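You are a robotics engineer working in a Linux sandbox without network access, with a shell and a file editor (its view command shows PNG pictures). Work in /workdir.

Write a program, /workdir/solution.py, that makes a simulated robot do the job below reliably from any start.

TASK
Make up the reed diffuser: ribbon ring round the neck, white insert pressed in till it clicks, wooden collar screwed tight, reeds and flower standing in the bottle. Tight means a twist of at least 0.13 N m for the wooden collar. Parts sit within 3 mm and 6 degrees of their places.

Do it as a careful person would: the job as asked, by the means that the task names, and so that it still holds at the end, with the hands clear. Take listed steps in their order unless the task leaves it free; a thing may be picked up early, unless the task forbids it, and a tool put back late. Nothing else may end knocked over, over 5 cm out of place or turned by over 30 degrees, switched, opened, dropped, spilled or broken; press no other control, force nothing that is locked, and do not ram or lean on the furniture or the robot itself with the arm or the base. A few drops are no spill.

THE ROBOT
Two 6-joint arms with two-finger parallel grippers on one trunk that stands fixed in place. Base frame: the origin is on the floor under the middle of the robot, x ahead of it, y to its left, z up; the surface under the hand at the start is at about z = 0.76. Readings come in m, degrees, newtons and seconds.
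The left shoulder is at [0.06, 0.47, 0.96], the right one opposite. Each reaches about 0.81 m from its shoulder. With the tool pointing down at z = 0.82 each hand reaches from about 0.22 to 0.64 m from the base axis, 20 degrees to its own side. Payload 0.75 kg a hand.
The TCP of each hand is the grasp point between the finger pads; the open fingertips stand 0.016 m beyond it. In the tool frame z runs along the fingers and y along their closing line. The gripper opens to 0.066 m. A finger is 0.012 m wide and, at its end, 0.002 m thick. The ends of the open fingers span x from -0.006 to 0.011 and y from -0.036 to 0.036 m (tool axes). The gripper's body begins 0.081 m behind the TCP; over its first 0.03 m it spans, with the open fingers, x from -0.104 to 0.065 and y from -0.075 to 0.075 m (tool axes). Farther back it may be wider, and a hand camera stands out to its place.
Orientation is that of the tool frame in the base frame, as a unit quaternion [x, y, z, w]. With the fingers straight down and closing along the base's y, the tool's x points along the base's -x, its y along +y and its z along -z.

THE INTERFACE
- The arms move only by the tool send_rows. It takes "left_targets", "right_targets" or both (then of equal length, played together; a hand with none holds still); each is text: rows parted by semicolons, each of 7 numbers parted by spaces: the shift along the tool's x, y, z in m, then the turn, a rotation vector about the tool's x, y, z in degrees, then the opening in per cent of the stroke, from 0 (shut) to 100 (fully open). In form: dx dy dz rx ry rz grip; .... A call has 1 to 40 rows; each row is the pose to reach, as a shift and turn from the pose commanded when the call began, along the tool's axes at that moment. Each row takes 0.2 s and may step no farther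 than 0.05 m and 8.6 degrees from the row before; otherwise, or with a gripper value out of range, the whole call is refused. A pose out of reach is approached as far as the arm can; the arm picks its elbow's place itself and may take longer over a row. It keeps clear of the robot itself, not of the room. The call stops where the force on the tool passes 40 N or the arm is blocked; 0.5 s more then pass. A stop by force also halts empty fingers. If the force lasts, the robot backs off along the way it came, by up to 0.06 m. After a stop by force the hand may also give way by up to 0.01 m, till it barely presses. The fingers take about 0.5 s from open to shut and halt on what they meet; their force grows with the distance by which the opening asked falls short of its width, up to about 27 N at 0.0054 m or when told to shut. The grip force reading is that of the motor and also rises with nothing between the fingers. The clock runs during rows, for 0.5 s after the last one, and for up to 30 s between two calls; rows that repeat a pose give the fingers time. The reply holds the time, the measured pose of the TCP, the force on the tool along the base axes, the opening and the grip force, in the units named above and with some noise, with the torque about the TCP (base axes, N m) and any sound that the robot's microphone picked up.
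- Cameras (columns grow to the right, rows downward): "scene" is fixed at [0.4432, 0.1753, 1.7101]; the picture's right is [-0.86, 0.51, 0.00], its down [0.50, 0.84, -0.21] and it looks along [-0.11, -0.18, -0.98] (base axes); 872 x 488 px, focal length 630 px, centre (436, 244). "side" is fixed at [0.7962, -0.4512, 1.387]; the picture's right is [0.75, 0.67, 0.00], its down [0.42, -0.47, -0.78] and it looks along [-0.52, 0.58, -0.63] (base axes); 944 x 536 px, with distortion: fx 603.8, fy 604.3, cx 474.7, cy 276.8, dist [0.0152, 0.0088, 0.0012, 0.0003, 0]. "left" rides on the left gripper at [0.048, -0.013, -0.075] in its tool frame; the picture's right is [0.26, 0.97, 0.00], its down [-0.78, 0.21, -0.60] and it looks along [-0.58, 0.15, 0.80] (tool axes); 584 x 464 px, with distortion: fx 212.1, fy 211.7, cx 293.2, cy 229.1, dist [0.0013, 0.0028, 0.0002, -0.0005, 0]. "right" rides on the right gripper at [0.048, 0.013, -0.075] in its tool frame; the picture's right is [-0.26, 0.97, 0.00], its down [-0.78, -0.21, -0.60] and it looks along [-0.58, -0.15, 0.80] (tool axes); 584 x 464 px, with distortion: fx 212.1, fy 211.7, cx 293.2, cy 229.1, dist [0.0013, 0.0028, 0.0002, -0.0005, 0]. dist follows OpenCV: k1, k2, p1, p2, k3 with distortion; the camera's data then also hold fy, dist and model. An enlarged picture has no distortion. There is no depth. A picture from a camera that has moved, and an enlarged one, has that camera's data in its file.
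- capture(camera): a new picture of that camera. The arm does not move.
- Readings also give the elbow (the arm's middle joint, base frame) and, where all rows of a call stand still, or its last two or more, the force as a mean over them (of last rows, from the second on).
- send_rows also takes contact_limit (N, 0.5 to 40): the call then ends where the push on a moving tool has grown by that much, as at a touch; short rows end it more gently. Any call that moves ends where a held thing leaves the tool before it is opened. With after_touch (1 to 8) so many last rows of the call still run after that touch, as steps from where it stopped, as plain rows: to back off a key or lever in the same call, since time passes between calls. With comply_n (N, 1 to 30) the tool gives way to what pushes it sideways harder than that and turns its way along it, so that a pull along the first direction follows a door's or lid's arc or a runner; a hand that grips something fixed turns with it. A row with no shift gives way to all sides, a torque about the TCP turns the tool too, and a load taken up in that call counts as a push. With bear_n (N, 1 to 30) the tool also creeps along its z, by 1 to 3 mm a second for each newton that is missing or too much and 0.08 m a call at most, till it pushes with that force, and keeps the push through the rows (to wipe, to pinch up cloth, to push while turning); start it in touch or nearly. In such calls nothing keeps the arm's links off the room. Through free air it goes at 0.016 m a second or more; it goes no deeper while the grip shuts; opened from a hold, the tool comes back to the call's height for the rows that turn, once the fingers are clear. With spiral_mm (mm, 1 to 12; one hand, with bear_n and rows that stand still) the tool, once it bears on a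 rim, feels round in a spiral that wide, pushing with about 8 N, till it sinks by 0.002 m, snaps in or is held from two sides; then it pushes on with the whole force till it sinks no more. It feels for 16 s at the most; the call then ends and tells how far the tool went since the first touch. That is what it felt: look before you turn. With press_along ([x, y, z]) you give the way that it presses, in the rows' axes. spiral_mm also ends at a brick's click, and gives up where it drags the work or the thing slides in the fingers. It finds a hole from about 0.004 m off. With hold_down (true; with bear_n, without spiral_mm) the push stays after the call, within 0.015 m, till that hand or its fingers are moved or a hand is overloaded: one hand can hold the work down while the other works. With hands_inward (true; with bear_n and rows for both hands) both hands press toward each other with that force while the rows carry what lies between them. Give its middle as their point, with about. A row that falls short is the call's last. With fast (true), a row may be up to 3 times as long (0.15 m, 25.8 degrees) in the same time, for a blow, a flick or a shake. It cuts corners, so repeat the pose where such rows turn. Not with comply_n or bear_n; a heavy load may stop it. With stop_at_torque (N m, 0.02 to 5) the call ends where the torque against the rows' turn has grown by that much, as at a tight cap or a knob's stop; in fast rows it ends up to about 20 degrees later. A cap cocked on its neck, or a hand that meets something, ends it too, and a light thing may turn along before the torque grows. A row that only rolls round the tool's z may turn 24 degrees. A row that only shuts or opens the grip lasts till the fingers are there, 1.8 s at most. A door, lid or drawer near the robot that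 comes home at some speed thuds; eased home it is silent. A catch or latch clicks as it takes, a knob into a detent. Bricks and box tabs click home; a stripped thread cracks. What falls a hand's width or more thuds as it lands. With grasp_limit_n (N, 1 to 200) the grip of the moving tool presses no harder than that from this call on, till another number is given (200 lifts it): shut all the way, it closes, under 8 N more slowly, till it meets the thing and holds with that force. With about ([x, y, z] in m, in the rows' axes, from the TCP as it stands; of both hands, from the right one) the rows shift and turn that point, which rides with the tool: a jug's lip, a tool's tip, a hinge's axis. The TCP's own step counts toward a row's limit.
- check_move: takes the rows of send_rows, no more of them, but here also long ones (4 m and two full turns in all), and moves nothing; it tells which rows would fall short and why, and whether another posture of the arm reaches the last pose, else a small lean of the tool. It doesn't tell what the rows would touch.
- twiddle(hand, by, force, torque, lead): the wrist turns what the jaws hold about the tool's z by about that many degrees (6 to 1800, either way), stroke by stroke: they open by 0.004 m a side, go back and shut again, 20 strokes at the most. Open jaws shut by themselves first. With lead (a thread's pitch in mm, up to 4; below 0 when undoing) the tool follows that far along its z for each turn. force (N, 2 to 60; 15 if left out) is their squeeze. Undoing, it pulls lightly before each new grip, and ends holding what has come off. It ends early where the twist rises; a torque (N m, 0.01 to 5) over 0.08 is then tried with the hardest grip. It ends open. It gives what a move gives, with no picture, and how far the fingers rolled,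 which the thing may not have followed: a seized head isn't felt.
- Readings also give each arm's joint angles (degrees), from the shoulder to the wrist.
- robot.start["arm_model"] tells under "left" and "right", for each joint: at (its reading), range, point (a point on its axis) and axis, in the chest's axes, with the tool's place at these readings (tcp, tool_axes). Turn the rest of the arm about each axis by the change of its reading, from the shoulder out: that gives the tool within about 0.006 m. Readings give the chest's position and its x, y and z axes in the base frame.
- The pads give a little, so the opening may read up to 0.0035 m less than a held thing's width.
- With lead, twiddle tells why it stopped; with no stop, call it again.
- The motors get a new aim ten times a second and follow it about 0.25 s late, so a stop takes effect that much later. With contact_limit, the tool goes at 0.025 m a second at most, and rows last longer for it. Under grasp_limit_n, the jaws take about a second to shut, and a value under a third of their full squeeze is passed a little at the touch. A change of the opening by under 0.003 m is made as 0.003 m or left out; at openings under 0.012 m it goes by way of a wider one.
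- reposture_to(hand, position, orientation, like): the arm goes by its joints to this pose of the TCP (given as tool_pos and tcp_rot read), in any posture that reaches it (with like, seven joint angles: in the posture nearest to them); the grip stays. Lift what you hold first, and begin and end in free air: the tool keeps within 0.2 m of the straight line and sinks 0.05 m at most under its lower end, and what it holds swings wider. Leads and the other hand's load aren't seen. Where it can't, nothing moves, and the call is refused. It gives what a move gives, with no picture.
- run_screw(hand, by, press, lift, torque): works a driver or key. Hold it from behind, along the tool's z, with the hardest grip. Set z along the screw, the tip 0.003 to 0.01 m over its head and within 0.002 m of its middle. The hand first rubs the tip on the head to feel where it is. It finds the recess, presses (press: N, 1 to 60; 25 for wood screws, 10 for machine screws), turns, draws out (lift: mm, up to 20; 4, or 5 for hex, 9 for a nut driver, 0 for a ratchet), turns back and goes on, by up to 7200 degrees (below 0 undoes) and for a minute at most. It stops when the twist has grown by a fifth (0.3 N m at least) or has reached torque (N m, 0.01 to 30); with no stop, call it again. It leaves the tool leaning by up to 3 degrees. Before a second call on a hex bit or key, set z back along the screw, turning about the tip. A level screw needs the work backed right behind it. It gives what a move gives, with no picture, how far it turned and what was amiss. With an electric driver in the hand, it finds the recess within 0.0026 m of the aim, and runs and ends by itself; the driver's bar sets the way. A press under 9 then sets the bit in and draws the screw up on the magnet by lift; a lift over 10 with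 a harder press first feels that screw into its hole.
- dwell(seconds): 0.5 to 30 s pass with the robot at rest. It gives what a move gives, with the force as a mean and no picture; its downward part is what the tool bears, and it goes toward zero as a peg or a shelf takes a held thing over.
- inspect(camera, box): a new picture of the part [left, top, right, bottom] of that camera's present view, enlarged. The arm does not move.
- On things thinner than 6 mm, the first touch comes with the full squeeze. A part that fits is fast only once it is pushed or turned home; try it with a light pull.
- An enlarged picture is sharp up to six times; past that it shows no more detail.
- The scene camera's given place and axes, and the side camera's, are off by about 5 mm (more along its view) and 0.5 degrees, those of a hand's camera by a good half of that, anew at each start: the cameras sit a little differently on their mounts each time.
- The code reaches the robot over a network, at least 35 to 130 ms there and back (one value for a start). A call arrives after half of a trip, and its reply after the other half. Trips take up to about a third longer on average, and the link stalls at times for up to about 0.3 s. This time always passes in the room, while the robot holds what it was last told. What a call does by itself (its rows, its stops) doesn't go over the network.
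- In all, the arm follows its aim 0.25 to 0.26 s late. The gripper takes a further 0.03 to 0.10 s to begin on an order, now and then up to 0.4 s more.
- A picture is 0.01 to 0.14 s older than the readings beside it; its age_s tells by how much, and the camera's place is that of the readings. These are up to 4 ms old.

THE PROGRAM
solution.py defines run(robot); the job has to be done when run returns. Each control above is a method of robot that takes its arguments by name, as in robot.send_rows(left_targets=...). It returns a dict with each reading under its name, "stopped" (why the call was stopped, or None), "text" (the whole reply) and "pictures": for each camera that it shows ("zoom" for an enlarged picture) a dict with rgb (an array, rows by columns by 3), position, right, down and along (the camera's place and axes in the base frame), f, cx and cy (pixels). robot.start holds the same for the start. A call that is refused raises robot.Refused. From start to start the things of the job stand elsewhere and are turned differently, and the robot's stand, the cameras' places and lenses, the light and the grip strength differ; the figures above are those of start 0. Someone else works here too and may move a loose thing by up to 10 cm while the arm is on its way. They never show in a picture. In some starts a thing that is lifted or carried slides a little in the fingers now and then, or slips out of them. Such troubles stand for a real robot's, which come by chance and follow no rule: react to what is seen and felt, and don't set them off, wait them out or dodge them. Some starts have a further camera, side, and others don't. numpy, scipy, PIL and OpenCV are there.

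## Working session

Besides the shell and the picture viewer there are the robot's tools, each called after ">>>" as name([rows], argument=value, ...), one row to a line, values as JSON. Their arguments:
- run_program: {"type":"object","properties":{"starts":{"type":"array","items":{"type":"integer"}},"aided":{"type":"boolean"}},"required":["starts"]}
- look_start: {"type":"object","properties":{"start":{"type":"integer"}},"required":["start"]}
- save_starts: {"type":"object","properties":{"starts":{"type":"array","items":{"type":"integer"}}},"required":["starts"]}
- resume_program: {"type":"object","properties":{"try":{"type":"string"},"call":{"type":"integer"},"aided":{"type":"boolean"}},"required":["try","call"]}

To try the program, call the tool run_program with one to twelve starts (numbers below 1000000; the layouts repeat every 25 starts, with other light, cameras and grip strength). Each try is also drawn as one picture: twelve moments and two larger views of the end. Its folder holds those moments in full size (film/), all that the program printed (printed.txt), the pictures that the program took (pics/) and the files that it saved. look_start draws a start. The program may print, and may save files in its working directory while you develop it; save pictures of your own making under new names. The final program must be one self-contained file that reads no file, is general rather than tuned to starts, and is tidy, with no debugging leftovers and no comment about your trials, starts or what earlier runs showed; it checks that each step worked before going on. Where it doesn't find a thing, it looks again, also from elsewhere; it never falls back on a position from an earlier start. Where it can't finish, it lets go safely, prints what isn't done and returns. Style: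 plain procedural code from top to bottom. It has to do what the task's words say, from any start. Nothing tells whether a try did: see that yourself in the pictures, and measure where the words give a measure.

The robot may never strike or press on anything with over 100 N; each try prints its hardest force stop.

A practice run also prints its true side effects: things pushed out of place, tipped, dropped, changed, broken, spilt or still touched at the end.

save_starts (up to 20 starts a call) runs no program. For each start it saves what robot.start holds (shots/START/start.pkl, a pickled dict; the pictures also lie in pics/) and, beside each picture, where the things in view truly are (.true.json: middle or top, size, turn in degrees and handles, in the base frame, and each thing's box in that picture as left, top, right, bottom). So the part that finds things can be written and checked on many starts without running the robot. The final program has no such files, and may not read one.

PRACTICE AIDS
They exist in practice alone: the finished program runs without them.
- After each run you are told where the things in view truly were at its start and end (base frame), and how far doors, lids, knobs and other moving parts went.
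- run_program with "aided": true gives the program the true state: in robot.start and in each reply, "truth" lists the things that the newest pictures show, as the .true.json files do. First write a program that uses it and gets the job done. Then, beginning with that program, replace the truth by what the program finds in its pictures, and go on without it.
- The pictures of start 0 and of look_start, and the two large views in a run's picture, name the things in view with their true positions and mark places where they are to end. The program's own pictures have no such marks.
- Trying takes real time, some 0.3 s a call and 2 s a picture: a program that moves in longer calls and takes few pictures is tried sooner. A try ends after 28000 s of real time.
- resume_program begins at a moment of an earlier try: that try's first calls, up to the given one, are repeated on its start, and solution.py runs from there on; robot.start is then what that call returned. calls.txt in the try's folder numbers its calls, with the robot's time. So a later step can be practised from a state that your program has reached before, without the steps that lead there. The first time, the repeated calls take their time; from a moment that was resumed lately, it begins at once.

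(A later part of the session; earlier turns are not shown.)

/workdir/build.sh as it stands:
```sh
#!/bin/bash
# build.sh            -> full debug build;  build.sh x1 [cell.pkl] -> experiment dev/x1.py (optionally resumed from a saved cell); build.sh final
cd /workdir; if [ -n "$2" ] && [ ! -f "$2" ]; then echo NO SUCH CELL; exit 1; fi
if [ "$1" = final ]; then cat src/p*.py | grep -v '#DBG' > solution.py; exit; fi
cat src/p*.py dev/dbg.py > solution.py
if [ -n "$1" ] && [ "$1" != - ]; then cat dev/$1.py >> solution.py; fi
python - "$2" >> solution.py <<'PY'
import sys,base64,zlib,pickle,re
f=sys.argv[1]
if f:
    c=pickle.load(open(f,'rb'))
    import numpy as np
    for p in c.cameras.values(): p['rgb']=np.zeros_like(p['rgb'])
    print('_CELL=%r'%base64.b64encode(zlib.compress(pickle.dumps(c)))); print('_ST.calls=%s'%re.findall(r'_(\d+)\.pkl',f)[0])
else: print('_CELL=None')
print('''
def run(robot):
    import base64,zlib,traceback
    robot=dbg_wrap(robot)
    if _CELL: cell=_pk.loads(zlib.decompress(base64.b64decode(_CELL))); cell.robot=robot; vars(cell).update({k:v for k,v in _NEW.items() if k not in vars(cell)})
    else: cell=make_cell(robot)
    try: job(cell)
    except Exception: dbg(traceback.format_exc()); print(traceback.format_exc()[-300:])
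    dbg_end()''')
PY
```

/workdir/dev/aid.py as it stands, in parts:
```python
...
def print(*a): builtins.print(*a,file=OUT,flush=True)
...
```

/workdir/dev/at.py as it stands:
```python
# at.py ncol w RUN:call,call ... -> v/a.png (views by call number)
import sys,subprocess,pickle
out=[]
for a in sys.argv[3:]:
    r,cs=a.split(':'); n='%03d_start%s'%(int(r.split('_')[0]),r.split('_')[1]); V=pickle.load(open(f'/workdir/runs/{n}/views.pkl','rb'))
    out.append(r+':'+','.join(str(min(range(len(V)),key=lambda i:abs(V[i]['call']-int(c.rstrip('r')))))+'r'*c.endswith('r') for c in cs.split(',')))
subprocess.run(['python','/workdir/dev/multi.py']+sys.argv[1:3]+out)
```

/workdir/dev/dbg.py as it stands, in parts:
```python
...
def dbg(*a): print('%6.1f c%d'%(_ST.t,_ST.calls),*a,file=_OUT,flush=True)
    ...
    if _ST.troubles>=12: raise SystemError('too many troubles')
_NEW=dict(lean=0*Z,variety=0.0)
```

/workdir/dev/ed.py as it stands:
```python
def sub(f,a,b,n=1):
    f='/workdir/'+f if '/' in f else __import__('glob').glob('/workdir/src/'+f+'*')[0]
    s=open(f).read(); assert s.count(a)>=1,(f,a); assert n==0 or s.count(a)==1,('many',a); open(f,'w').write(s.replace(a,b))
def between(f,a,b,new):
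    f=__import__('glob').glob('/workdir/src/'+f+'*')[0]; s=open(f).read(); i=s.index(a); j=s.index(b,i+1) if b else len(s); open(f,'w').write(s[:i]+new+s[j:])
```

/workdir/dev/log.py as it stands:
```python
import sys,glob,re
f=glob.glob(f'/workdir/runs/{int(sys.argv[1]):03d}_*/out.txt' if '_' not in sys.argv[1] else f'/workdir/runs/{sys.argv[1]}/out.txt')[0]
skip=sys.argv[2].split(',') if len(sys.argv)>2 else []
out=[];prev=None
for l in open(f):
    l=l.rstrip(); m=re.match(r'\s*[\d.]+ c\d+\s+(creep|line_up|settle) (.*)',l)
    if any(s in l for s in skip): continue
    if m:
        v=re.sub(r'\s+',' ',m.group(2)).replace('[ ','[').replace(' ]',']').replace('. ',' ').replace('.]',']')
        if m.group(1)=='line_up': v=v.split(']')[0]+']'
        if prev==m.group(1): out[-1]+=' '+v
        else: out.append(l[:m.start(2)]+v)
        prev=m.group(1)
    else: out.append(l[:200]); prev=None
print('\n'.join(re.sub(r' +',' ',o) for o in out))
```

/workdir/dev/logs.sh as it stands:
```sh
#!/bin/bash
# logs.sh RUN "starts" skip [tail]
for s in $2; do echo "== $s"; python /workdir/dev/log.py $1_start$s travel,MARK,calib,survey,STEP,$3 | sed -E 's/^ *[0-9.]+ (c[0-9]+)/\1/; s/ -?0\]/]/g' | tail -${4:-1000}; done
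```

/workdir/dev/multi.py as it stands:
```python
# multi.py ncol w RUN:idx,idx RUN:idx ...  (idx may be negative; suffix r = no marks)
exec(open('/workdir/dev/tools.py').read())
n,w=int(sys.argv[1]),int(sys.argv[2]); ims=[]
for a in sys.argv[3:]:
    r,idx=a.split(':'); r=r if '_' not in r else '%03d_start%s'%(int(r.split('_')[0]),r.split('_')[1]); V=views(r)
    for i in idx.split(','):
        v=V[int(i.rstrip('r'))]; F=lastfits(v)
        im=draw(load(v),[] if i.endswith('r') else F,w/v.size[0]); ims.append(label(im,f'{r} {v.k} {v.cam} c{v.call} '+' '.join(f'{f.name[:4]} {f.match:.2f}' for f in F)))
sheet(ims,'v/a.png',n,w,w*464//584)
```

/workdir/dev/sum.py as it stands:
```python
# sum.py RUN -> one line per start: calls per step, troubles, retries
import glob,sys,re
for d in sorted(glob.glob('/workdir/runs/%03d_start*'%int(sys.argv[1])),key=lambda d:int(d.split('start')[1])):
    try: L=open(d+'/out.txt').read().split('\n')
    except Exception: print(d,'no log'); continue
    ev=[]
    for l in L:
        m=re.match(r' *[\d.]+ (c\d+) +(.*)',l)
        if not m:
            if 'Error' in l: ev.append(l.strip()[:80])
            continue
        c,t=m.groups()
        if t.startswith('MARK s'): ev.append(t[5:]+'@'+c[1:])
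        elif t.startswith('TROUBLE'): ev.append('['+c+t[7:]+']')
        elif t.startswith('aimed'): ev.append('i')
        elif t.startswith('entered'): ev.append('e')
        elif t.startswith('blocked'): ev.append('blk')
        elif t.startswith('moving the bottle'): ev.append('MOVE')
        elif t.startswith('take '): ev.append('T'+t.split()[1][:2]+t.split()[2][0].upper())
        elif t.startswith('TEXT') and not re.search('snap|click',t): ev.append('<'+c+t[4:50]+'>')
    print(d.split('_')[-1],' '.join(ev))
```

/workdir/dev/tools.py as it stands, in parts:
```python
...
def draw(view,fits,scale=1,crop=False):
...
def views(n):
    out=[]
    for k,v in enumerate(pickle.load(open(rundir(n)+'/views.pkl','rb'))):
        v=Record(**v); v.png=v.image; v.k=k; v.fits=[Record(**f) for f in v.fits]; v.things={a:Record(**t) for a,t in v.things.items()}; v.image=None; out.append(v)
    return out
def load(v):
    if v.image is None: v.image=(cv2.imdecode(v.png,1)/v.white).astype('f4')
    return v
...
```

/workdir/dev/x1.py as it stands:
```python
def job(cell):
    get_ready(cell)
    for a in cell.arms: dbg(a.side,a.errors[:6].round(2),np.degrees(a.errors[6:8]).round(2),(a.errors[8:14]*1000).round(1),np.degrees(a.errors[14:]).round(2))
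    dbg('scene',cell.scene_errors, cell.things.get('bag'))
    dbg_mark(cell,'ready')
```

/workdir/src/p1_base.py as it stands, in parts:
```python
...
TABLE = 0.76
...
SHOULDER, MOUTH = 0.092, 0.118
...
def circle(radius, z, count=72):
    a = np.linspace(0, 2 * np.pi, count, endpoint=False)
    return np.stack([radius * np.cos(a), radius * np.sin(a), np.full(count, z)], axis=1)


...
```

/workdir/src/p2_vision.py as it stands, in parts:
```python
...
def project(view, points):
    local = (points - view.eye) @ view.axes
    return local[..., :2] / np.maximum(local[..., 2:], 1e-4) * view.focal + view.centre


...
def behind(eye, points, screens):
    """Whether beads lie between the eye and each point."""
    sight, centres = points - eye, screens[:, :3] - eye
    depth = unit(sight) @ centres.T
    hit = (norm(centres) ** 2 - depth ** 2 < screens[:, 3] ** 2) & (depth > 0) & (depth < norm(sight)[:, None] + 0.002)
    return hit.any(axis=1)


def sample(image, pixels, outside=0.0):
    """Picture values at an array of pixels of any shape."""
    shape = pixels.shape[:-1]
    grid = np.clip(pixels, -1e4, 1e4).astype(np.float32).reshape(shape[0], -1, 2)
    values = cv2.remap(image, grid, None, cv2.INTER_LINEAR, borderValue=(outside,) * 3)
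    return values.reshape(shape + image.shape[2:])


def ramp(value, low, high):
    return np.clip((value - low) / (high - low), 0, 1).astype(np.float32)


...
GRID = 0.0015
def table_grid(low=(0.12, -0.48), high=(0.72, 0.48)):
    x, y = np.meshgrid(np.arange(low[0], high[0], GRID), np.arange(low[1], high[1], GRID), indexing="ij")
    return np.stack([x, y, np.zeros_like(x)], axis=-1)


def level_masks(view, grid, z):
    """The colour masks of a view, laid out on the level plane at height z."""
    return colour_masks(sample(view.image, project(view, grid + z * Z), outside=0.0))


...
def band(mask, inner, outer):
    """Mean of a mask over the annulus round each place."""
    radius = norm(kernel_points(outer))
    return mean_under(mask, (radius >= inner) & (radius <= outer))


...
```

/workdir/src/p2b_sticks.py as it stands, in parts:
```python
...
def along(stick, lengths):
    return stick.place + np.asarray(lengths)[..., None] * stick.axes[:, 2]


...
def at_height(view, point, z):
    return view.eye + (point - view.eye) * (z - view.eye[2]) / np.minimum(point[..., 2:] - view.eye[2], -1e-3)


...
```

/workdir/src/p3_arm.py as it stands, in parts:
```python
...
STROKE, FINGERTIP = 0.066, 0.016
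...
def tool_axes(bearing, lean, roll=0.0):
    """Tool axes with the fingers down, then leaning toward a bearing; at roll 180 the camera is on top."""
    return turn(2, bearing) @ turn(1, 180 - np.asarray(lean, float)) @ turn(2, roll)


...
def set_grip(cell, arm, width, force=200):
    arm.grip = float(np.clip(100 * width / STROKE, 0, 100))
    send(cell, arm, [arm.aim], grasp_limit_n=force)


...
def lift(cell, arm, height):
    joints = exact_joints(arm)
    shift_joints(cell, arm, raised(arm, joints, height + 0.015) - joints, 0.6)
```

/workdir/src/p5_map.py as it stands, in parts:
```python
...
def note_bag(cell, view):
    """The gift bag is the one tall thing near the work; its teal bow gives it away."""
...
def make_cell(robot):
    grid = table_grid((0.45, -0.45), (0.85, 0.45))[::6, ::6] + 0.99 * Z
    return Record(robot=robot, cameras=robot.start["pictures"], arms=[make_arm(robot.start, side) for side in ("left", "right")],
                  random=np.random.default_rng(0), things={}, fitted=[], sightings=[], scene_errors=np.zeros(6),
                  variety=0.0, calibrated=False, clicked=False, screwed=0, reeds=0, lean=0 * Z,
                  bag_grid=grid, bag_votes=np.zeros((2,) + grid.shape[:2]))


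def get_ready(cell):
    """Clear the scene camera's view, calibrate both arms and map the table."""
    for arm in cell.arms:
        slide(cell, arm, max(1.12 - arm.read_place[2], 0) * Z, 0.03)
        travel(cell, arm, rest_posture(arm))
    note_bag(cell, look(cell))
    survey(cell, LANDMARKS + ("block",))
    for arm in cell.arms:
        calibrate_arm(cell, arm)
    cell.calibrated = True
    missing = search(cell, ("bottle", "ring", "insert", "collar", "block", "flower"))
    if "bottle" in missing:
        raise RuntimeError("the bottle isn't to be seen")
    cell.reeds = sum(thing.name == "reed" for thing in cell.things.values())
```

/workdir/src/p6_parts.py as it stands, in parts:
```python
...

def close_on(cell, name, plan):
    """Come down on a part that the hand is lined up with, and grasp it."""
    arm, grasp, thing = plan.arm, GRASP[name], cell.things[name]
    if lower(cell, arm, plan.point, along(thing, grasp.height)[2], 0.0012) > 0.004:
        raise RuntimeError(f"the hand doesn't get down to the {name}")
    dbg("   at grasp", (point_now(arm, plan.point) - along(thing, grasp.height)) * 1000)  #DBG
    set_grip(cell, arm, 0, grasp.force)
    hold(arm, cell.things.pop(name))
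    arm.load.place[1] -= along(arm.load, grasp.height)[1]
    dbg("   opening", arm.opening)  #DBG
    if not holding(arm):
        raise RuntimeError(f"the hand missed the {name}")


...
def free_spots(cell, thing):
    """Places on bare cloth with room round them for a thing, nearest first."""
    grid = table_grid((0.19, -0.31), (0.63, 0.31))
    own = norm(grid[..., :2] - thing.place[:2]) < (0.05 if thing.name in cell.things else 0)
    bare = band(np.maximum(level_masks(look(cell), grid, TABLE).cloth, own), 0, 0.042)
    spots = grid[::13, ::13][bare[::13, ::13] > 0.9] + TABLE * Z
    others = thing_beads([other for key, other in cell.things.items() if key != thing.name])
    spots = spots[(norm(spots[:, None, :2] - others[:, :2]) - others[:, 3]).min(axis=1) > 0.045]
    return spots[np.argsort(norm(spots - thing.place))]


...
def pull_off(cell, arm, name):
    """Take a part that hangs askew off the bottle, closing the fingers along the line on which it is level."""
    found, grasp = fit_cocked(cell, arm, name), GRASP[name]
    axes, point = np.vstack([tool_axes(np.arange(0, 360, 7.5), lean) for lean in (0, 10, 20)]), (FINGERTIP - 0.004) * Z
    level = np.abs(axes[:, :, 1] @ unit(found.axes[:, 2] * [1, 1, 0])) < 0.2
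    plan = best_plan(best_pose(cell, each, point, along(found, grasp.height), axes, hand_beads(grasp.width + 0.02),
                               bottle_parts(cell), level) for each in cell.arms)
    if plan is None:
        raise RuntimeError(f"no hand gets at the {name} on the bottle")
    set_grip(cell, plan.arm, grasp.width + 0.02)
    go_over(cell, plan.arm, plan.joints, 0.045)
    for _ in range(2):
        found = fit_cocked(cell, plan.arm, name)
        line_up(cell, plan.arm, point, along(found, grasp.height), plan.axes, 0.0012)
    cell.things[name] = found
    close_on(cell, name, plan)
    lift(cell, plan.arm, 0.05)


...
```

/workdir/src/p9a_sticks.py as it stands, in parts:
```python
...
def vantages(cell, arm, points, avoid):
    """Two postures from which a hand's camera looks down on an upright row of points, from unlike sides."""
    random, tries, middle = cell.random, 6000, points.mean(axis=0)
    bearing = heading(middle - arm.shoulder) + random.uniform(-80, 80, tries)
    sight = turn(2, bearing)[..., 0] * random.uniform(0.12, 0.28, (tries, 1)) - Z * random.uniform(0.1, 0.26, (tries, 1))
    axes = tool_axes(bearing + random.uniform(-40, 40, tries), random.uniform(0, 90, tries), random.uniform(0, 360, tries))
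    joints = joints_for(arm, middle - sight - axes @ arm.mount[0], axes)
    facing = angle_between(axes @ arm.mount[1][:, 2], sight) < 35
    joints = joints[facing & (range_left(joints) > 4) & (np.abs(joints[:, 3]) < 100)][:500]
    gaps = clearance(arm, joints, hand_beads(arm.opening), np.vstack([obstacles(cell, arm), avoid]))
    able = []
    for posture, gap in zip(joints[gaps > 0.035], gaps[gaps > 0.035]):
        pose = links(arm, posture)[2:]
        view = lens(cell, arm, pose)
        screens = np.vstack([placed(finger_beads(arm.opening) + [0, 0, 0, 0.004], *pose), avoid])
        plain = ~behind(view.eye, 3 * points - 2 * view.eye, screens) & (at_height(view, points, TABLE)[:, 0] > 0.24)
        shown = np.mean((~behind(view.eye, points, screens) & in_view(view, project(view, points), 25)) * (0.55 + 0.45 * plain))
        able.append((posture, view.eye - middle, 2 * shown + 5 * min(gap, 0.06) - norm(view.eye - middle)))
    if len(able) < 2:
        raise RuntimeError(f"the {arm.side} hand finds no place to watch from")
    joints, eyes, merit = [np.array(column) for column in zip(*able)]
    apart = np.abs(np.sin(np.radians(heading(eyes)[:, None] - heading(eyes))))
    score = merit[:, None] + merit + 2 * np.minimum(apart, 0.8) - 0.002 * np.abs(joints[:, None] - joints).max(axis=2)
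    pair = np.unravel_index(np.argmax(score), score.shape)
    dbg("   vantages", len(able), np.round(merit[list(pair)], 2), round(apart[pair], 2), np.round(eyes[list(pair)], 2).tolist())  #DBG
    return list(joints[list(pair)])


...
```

```bash
cd /workdir; python dev/sum.py 65; dev/logs.sh 065 11 line_up,creep,TRUE 70 | cut -c1-140
```

```text
start11 <c278 left heard: thud> [c278 the hand missed the insert] TinL TinL [c330 the insert isn't where it was] TinL i i s4@439 s5@460
== 11
c265 seen bottle [-0.5 0.3] 0.65
c266 on neck insert 0.5 [-3.6 0.6 3.1] [-2.5 -0.3]
c267 cocked 0.82 [ 0.1 -0.5 -2.3] [-26.3 7. ]
c270 cocked 0.88 [ 0.3 -0.1 -0.5] [-28.7 4.8]
c272 cocked 0.9 [ 0.2 -0.2 -1.1] [-27.9 4.5]
c277 at grasp [-0.582 -0.3222 -1.8079]
c278 TEXT left heard: thud
c278 opening 0.0
c278 TROUBLE the hand missed the insert
c290 take insert left [ 50. 56. 54. -15. 85. 138.] 20 1.16
c293 seen insert [ 0.6 -0.9] 0.8
c297 seen insert [ 0.1 -0.1] 0.93
c308 at grasp [ 0.4297 -2.4347 0.7401]
c309 opening 0.0243
c311 swung insert 0.82 [ 1.5 -1.2 1.9] [-2.4 4. ]
c311 CMP insert [ 1.9 -2.8 1.2] 4.6 5
c318 borne -0.06 -1.31 1.4
c322 seen insert [-2. 1.7] 0.79
c322 take insert left [ 44. 17. 129. -2. 34. 24.] 0 1.99
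c325 seen insert [-2.3 -0.7] 0.83
c330 TROUBLE the insert isn't where it was
c341 take insert left [ 45. 17. 129. -2. 34. 69.] 0 1.96
c344 seen insert [ 1.2 -0.1] 0.89
c347 seen insert [-0.3 -0.2] 0.88
c354 at grasp [0.9557 0.384 0.1924]
c355 opening 0.0243
c357 swung insert 0.86 [ 1.3 -1.1 0.1] [-8.9 5.5]
c357 CMP insert [-0.1 -3. -0.1] 10.5 10
c359 seen bottle [ 2.2 -0.1] 0.56
c360 bottle 0.7
c360 CMP bottle [-0.7 -1.7 -0.2] 0.7 0
c361 swung insert 0.91 [ 0.3 -0.3 -0.1] [-14.7 -6.7]
c361 CMP insert [-1. -2.2 -1.5] 16.4 15
c367 bottle 0.67
c367 CMP bottle [-0.8 -1.7 -0.5] 0.8 0
c368 swung insert 0.89 [ 0. 0. -0.2] [-13.1 -9.3]
c368 CMP insert [-1.1 -2.1 -1.6] 16.2 15
c375 aimed [5.5 0.2 3.9] 16.4 (15, 0.892) (0, 0.819)
c387 dip [7.6 0. 1.5] 16.2 (15, 0.89) (0, 0.819)
c389 swung insert 0.89 [ 0.3 -0.4 0. ] [-15.6 -5.9]
c389 CMP insert [-1.2 -1.7 -1.1] 16.9 15
c391 seen bottle [ 0.1 -0.3] 0.68
c392 bottle 0.76
c392 CMP bottle [-0.9 -2.1 -0.2] 0.9 0
c393 swung insert 0.88 [ 0.1 -0. 0.1] [ 6.4 14.5]
c393 CMP insert [-1.9 -2.2 0.1] 16.0 16
c399 bottle 0.67
c399 CMP bottle [-1.2 -1.9 -0.2] 0.6 0
c400 swung insert 0.85 [-0.1 0.3 0.1] [ 8.7 12.9]
c400 CMP insert [-1.7 -2.5 0.1] 15.8 16
c409 aimed [ 5.7 -1.7 3.8] 16.3 (17, 0.891) (0, 0.819)
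c416 dip [ 5.9 -0.1 -2.5] 16.3 (17, 0.884) (0, 0.819)
c419 swept [17.4 -0.1 -4.6] 16.2 (17, 0.882) (4, 0.821)
c420 follows [0.3 0.49] 8.0 7.5
c429 turned [14. -1.1 -7.2] 2.8 (4, 0.878) (2, 0.82)
c432 back [12.7 -1.2 -7.2] 2.8 (4, 0.878) (1, 0.819)
c433 swung insert 0.82 [-1. 0.9 2.2] [ 1.5 -1.5]
c433 CMP insert [-2.7 -0.7 1.5] 2.1 4
c438 seen bottle [-0.7 6.2] 0.6
c439 on neck insert 0.86 [-0.4 -5.1 2.6] [1.2 1. ]
c442 seen bottle [-0.7 -6.2] 0.66
c443 on neck insert 0.89 [0.7 1.1 2.4] [-0.7 1.6]
c449 seen bottle [2.1 0.2] 0.72
c450 on neck insert 0.91 [-1.4 1. 2.6] [ 0.1 -0.2]
c458 TEXT left heard: snap
c458 pressed True [-3.2 2.3 16.1] [-2.4 0.4 -3.1] [-0. 2.5 0.1 -0.2 0. 0.3]
```

```bash
cd /workdir && grep -A12 "c272" runs/065_start11/out.txt | cut -c1-150 | head -30; python dev/at.py 3 520 65_11:270,272,330r; ls runs/065_start11/pics | head -0; grep -n "c32[5-9]\|c330" runs/065_start11/out.txt | cut -c1-150
```

```text
 356.7 c272    cocked 0.9 [ 0.2 -0.2 -1.1] [-27.9   4.5]
 356.7 c272    line_up [-0.4  0.9 -0. ] [ 0.6  0.4 -0.1]
 363.3 c277    at grasp [-0.582  -0.3222 -1.8079]
 364.4 c278    TEXT left heard: thud
 364.4 c278    opening 0.0
 364.4 c278 TROUBLE the hand missed the insert
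 364.4 c279    TRUE ring [0.3845 0.1594 0.8515] yaw -151.0 tilt 0
 364.4 c279    TRUE insert [0.438  0.125  0.7645] yaw 132.0 tilt 30
 364.4 c279    TRUE collar [0.467 0.155 0.76 ] yaw -180.0 tilt 0
 364.4 c279    TRUE bottle [0.384 0.16  0.76 ] yaw -149.0 tilt 0
 364.4 c279    TRUE flower [0.426, -0.216, 0.772] yaw 118.0 tilt 85
 364.4 c279    TRUE reeds [([0.354, -0.026, 0.859], 1), ([0.372, -0.098, 0.859], 1), ([0.404, -0.013, 0.859], 1)]
 364.4 c279 MARK t1
 367.8 c282    travel left 0 2 [ -7. -28. 107.   1.  81. -12.] [0.043 0.221]
74: 418.5 c325    seen insert [-2.3 -0.7] 0.83
75: 418.5 c325    line_up [-1.1 -1.3 -0. ] [-0.1  0.1  0.2]
76: 421.8 c330 TROUBLE the insert isn't where it was
```

View /workdir/v/a.png

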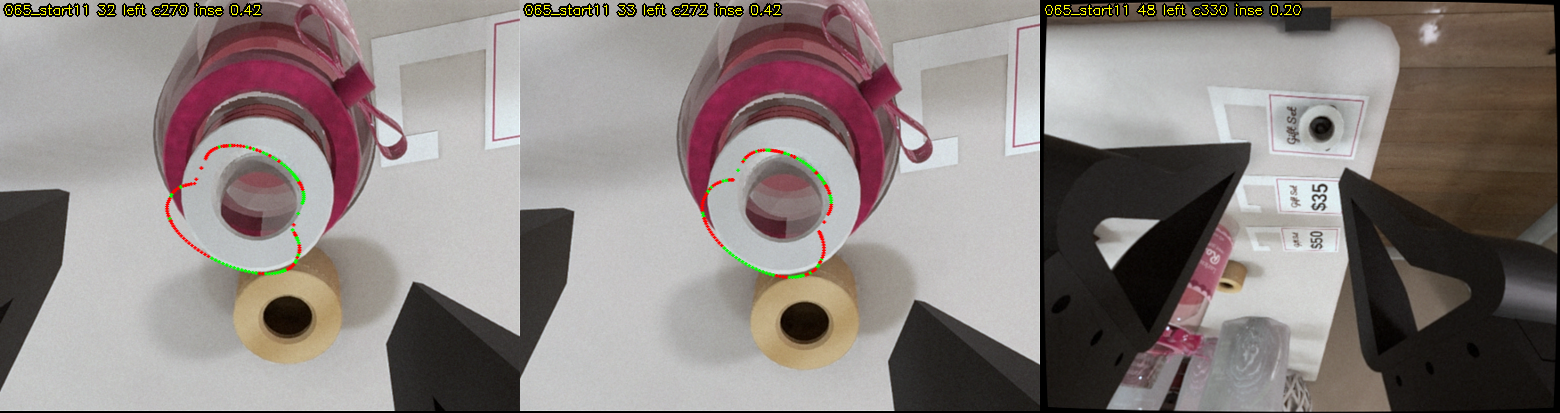

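```bash
cd /workdir && cat > /tmp/e2.py <<'E'
exec(open('/workdir/dev/ed.py').read())
sub('p6','''    bare = band(np.maximum(level_masks(look(cell), grid, TABLE).cloth, own), 0, 0.042)
    spots = grid[::13, ::13][bare[::13, ::13] > 0.9] + TABLE * Z
''','''    masks = level_masks(look(cell), grid, TABLE)
    printed = ramp(cv2.morphologyEx(masks.light, cv2.MORPH_BLACKHAT, np.ones((5, 5))), 0.1, 0.2) * ~own
    bare = (band(np.maximum(masks.cloth, own), 0, 0.042) > 0.9) & (band(printed, 0, 0.03) < 0.004)
    spots = grid[::13, ::13][bare[::13, ::13]] + TABLE * Z
''')
sub('p6','''    axes, point = np.vstack([tool_axes(np.arange(0, 360, 7.5), lean) for lean in (0, 10, 20)]), (FINGERTIP - 0.004) * Z
''','''    axes = np.vstack([tool_axes(np.arange(0, 360, 7.5), lean) for lean in (0, 10, 20)])
    over_rim = along(found, grasp.height)[2] - TABLE - MOUTH - 0.002
    point = (FINGERTIP - (np.clip(over_rim, 0.003, 0.007) if name == "insert" else 0.007)) * Z
''')
sub('p6','''    close_on(cell, name, plan)
    lift(cell, plan.arm, 0.05)''','''    close_on(cell, name, plan, 5)
    set_grip(cell, plan.arm, 0, 12)
    lift(cell, plan.arm, 0.05)''')
sub('p6','def close_on(cell, name, plan):','def close_on(cell, name, plan, force):')
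sub('p6','set_grip(cell, arm, 0, grasp.force)','set_grip(cell, arm, 0, force)')
sub('p6','''    close_on(cell, name, plan)
    lift(cell, arm, 0.025''','''    close_on(cell, name, plan, grasp.force)
    lift(cell, arm, 0.025''')
E
python /tmp/e2.py; cat > dev/t14.py <<'E'
exec(open('/workdir/dev/tools.py').read())
ims=[]
for r in ('063_start11','063_start3','063_start5','063_start6','063_start9','063_start12'):
    V=views(r); v=load([v for v in V if v.cam=='scene' and v.focal[0]<700 and v.call>35][0])
    look=lambda cell:v
    cell=Record(things=v.things or {}); cell=pickle.load(open(glob.glob('/workdir/runs/%s/cell_s1*'%r)[0],'rb'))
    S=free_spots(cell,cell.things['insert']); im=draw(v,[])
    for p in project(v,S): cv2.circle(im,tuple(p.astype(int)),2,(0,200,0),-1)
    ims.append(cv2.resize(im,(654,366))); print(len(S))
cv2.imwrite('/workdir/v/a.png',np.vstack([np.hstack(ims[k:k+2]) for k in (0,2,4)]))
E
python dev/t14.py; ./build.sh x33 runs/063_start11/cell_t2_222.pkl
```

```text
180
127
224
238
288
291
```

View /workdir/v/a.png

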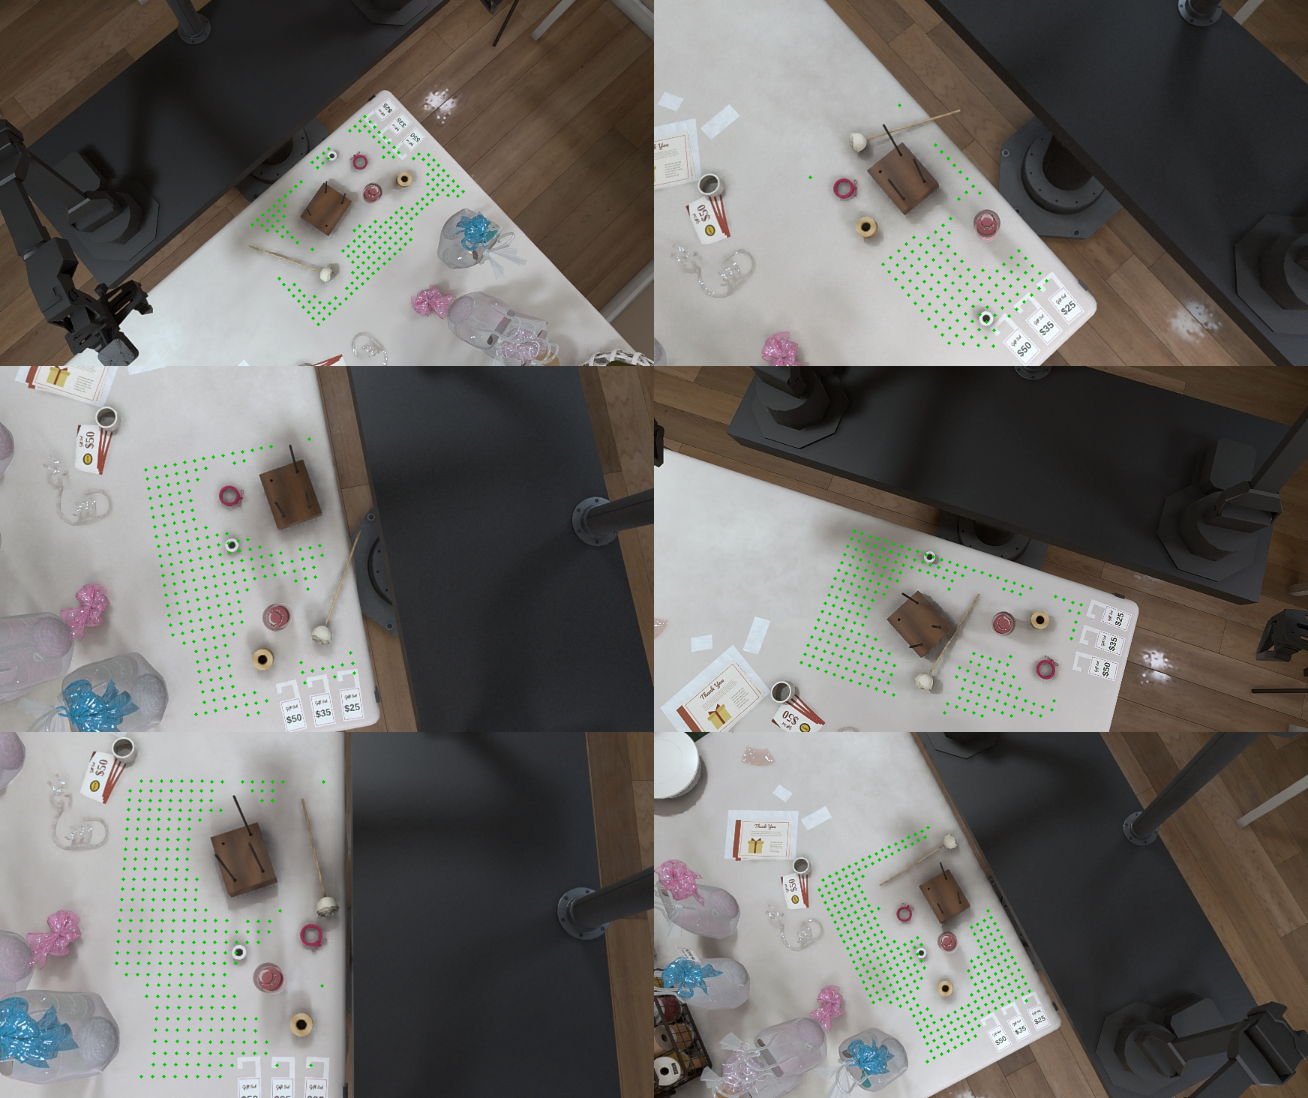

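>>> resume_program(try="063_start11", call=222, aided=true)

```text
start 11: the program ran to its end; ended at 600 s after 271 calls; force stops 0; side effects: none; picture: runs/066_start11/film.png
truly, at the start (base frame, m): diffuser bottle middle [0.439, 0.058, 0.819], turned -175.0 degrees; ribbon ring middle [0.349, 0.101, 0.764], turned -93.0 degrees; reed middle [0.354, -0.026, 0.859], turned -76.0 degrees; reed middle [0.372, -0.098, 0.859], turned -76.0 degrees; reed middle [0.404, -0.013, 0.859], turned -76.0 degrees; wood flower middle [0.426, -0.216, 0.772], turned 118.0 degrees; neck insert middle [0.289, 0.054, 0.766], turned -56.0 degrees; wooden collar middle [0.467, 0.155, 0.772], turned -180.0 degrees; reed block middle [0.388, -0.056, 0.777], turned -76.0 degrees; 35 dollar hang tag middle [0.345, 0.237, 0.76], turned 180.0 degrees; 25 dollar hang tag middle [0.288, 0.237, 0.76], turned 177.0 degrees; 50 dollar hang tag middle [0.402, 0.237, 0.76], turned -177.0 degrees; fern gift bow middle [0.653, 0.141, 0.986], turned -88.0 degrees; fern gift bag front handle middle [0.671, 0.145, 1.003], turned -88.0 degrees; packed bath pouf middle [0.646, 0.167, 0.815], turned -86.0 degrees; bottle cap middle [0.694, 0.184, 0.914], turned -83.0 degrees
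truly, at the end (base frame, m): diffuser bottle middle [0.377, 0.159, 0.819], turned -151.0 degrees; ribbon ring middle [0.375, 0.162, 0.856], turned -153.0 degrees; reed middle [0.354, -0.026, 0.859], turned -76.0 degrees; reed middle [0.372, -0.098, 0.859], turned -76.0 degrees; reed middle [0.404, -0.013, 0.859], turned -76.0 degrees; wood flower middle [0.426, -0.216, 0.772], turned 118.0 degrees; neck insert middle [0.377, 0.159, 0.874], turned -33.0 degrees; wooden collar middle [0.467, 0.155, 0.772], turned -180.0 degrees; tape backing middle [0.574, -0.486, 0.76], its own corners [[0.61, -0.466, 0.76], [0.536, -0.47, 0.76], [0.538, -0.506, 0.76], [0.613, -0.502, 0.76]], 100% lying open; 35 dollar hang tag middle [0.345, 0.237, 0.76], turned 180.0 degrees; 25 dollar hang tag middle [0.288, 0.237, 0.76], turned 177.0 degrees; 50 dollar hang tag middle [0.402, 0.237, 0.76], turned -177.0 degrees
Trouble: the hand can't hold the insert over the bottle.
Trouble: the bottle isn't where it was.
```

```bash
cd /workdir; python dev/sum.py 66; dev/logs.sh 066 11 line_up,creep,TRUE,CMP 40 | cut -c1-140
```

```text
start11 [c291 the hand can't hold the insert over the bottle] TinL i [c373 the bottle isn't where it was] TinL i s4@464 s5@490
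== 11
c323 swung insert 0.92 [ 0.7 -0.1 -1. ] [-14.5 -6.9]
c331 bottle 0.71
c332 swung insert 0.92 [-0.1 0. 0.1] [-13.7 -8.4]
c338 aimed [ 5.9 -0.1 3.4] 16.0 (15, 0.891) (0, 0.819)
c344 dip [ 5.6 -1.7 -2.4] 16.1 (15, 0.886) (0, 0.819)
c347 swept [18.5 -0.5 -2.1] 16.3 (16, 0.886) (5, 0.821)
c348 follows [0.29 0.38] 10.1 8.6
c357 turned [16.3 0.7 -5.5] 2.7 (22, 0.882) (0, 0.819)
c367 back [ 8.6 0.6 -4.8] 2.1 (25, 0.882) (3, 0.82)
c368 swung insert 0.9 [-4.9 4. 4.8] [ 17.1 -18.7]
c370 swung insert 0.9 [-4.7 4. 4.7] [ 13.5 -14.9]
c373 TROUBLE the bottle isn't where it was
c392 borne 0.47 -0.91 2.8
c396 seen insert [-1.2 -0.3] 0.79
c396 take insert left [ 29. 36. 93. -2. 51. -36.] 0 1.98
c399 seen insert [-1.8 -1.2] 0.85
c405 seen insert [ 0.1 -0.2] 0.84
c410 at grasp [ 0.3926 -0.0704 0.4136]
c411 opening 0.0243
c413 swung insert 0.9 [-1. -0.9 -0.6] [-7.1 3.9]
c415 seen bottle [-1. -0.8] 0.8
c416 bottle 0.79
c417 swung insert 0.85 [0.2 0. 0.5] [ 7. 13.5]
c424 bottle 0.72
c425 swung insert 0.88 [-0. -0.1 -0.1] [ 8.7 12.8]
c433 aimed [ 6.2 -0.2 4. ] 15.7 (17, 0.891) (0, 0.819)
c441 dip [ 6.2 0.8 -2.8] 15.7 (17, 0.884) (0, 0.819)
c443 swept [14.9 1. -2.9] 15.8 (17, 0.884) (3, 0.82)
c444 follows [0.24 0.69] 5.3 4.9
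c453 turned [14.4 -1.3 -5.3] 2.2 (4, 0.88) (2, 0.82)
c458 back [11.7 -0.1 -5.7] 2.3 (4, 0.88) (1, 0.819)
c459 swung insert 0.91 [-0.7 0.4 1.6] [0.8 0. ]
c463 seen bottle [-0.2 0.5] 0.7
c464 on neck insert 0.88 [-1.3 0.1 2.2] [0.4 1.9]
c467 seen bottle [ 0.1 -0.4] 0.75
c468 on neck insert 0.88 [-1.6 0.6 2.5] [ 0.6 -0.4]
c474 seen bottle [-0.1 0.2] 0.73
c475 on neck insert 0.85 [-1.6 0.4 2.5] [ 0.7 -0. ]
c488 TEXT left heard: snap
c488 pressed True [-4.2 3.6 18.9] [-1.1 0.9 -2.7] [ 0.1 2.5 0.3 -0.2 -0.2 0.2]
```

```bash
cd /workdir && cat > /tmp/e2.py <<'E'
exec(open('/workdir/dev/ed.py').read())
between('p6','    printed = ramp(','    spots = grid','''    edges = np.hypot(*np.gradient(cv2.GaussianBlur(masks.light, (0, 0), 1.3)))
    printed = (edges > max(0.017, 4 * np.median(edges))) & ~own
    bare = (band(np.maximum(masks.cloth, own), 0, 0.042) > 0.9) & (band(printed.astype(np.float32), 0, 0.028) < 0.02)
''')
E
python /tmp/e2.py; python dev/t14.py; ./build.sh x32
```

```text
158
100
208
232
274
264
```

View /workdir/v/a.png

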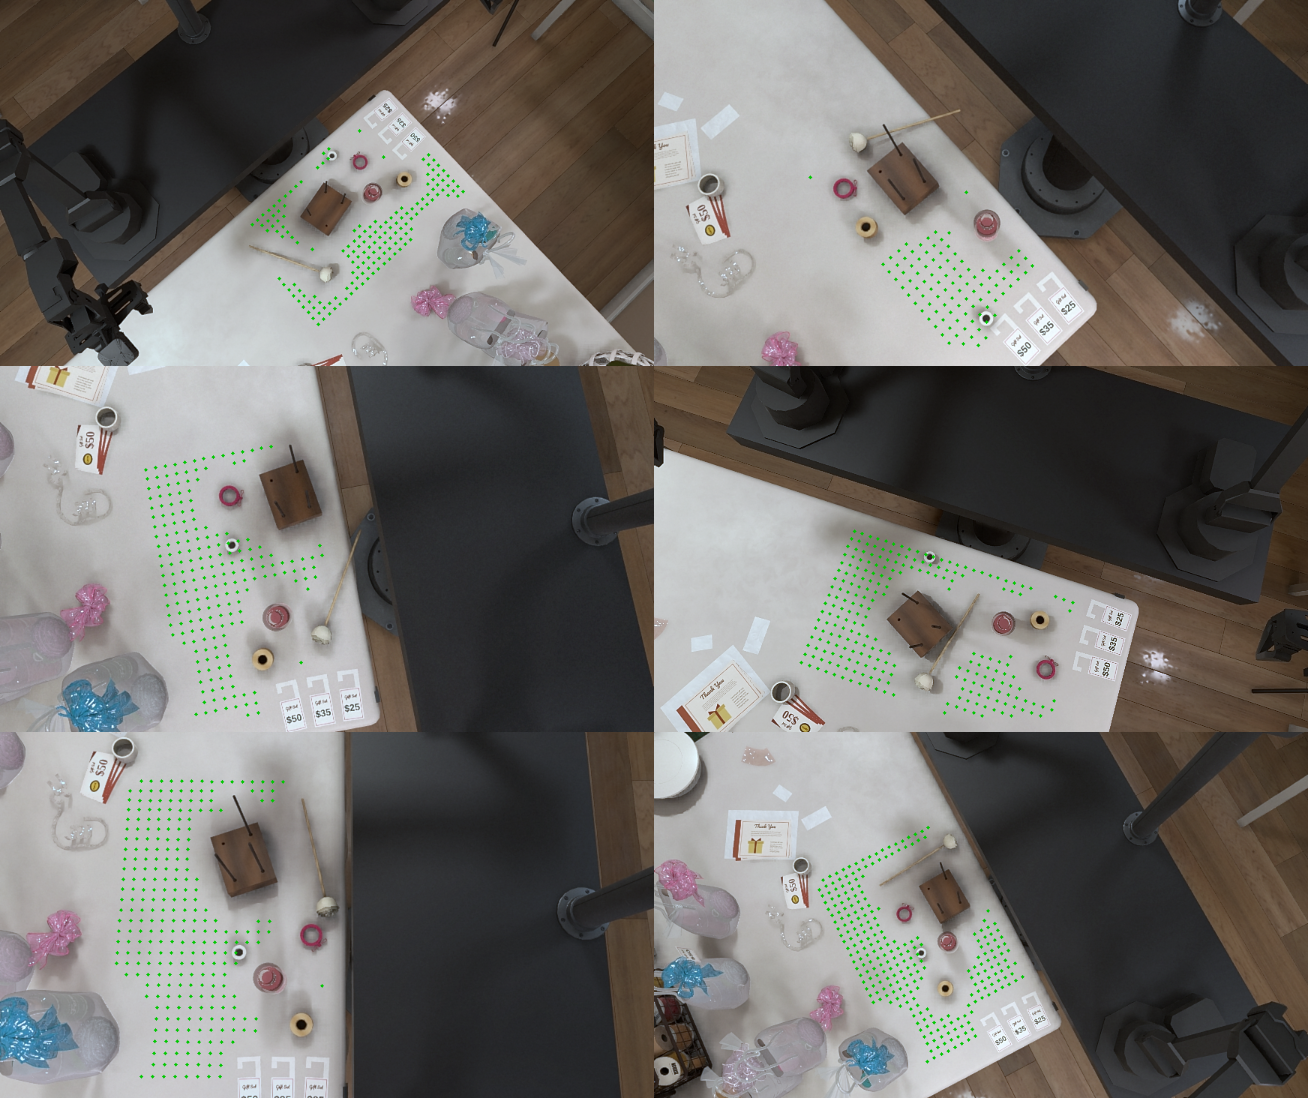

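```bash
cd /workdir && cat > /tmp/e2.py <<'E'
exec(open('/workdir/dev/ed.py').read())
sub('p5','''    note_bag(cell, look(cell))
''','''    view = look(cell)
    note_bag(cell, view)
    cell.cloth = cv2.blur(level_masks(view, table_grid(), TABLE).cloth, (9, 9))
''')
sub('p5','bag_grid=grid,','cloth=None, bag_grid=grid,')
sub('p9a','''        plain = ~behind(view.eye, 3 * points - 2 * view.eye, screens) & (at_height(view, points, TABLE)[:, 0] > 0.24)
''','''        backdrop = sample(cell.cloth, (at_height(view, points, TABLE) - corner)[:, 1::-1] / GRID, outside=0.3)
        plain = backdrop * ~behind(view.eye, 3 * points - 2 * view.eye, screens)
''')
sub('p9a','''    able = []
    for posture''','''    able, corner = [], table_grid()[0, 0]
    for posture''')
sub('dev/dbg.py','variety=0.0)','variety=0.0,cloth=np.ones((400,640),"f4"))')
E
python /tmp/e2.py; ./build.sh x32; python - <<'E'
exec(open('/workdir/dev/tools.py').read())
c=np.random.rand(400,640).astype('f4'); print(sample(c,np.array([[3.,5],[900,2],[10,300]]),outside=.3),c[5,3],c[300,10])
E
```

```text
[0.1482 0.3    0.6739] 0.1482148 0.6739337
```

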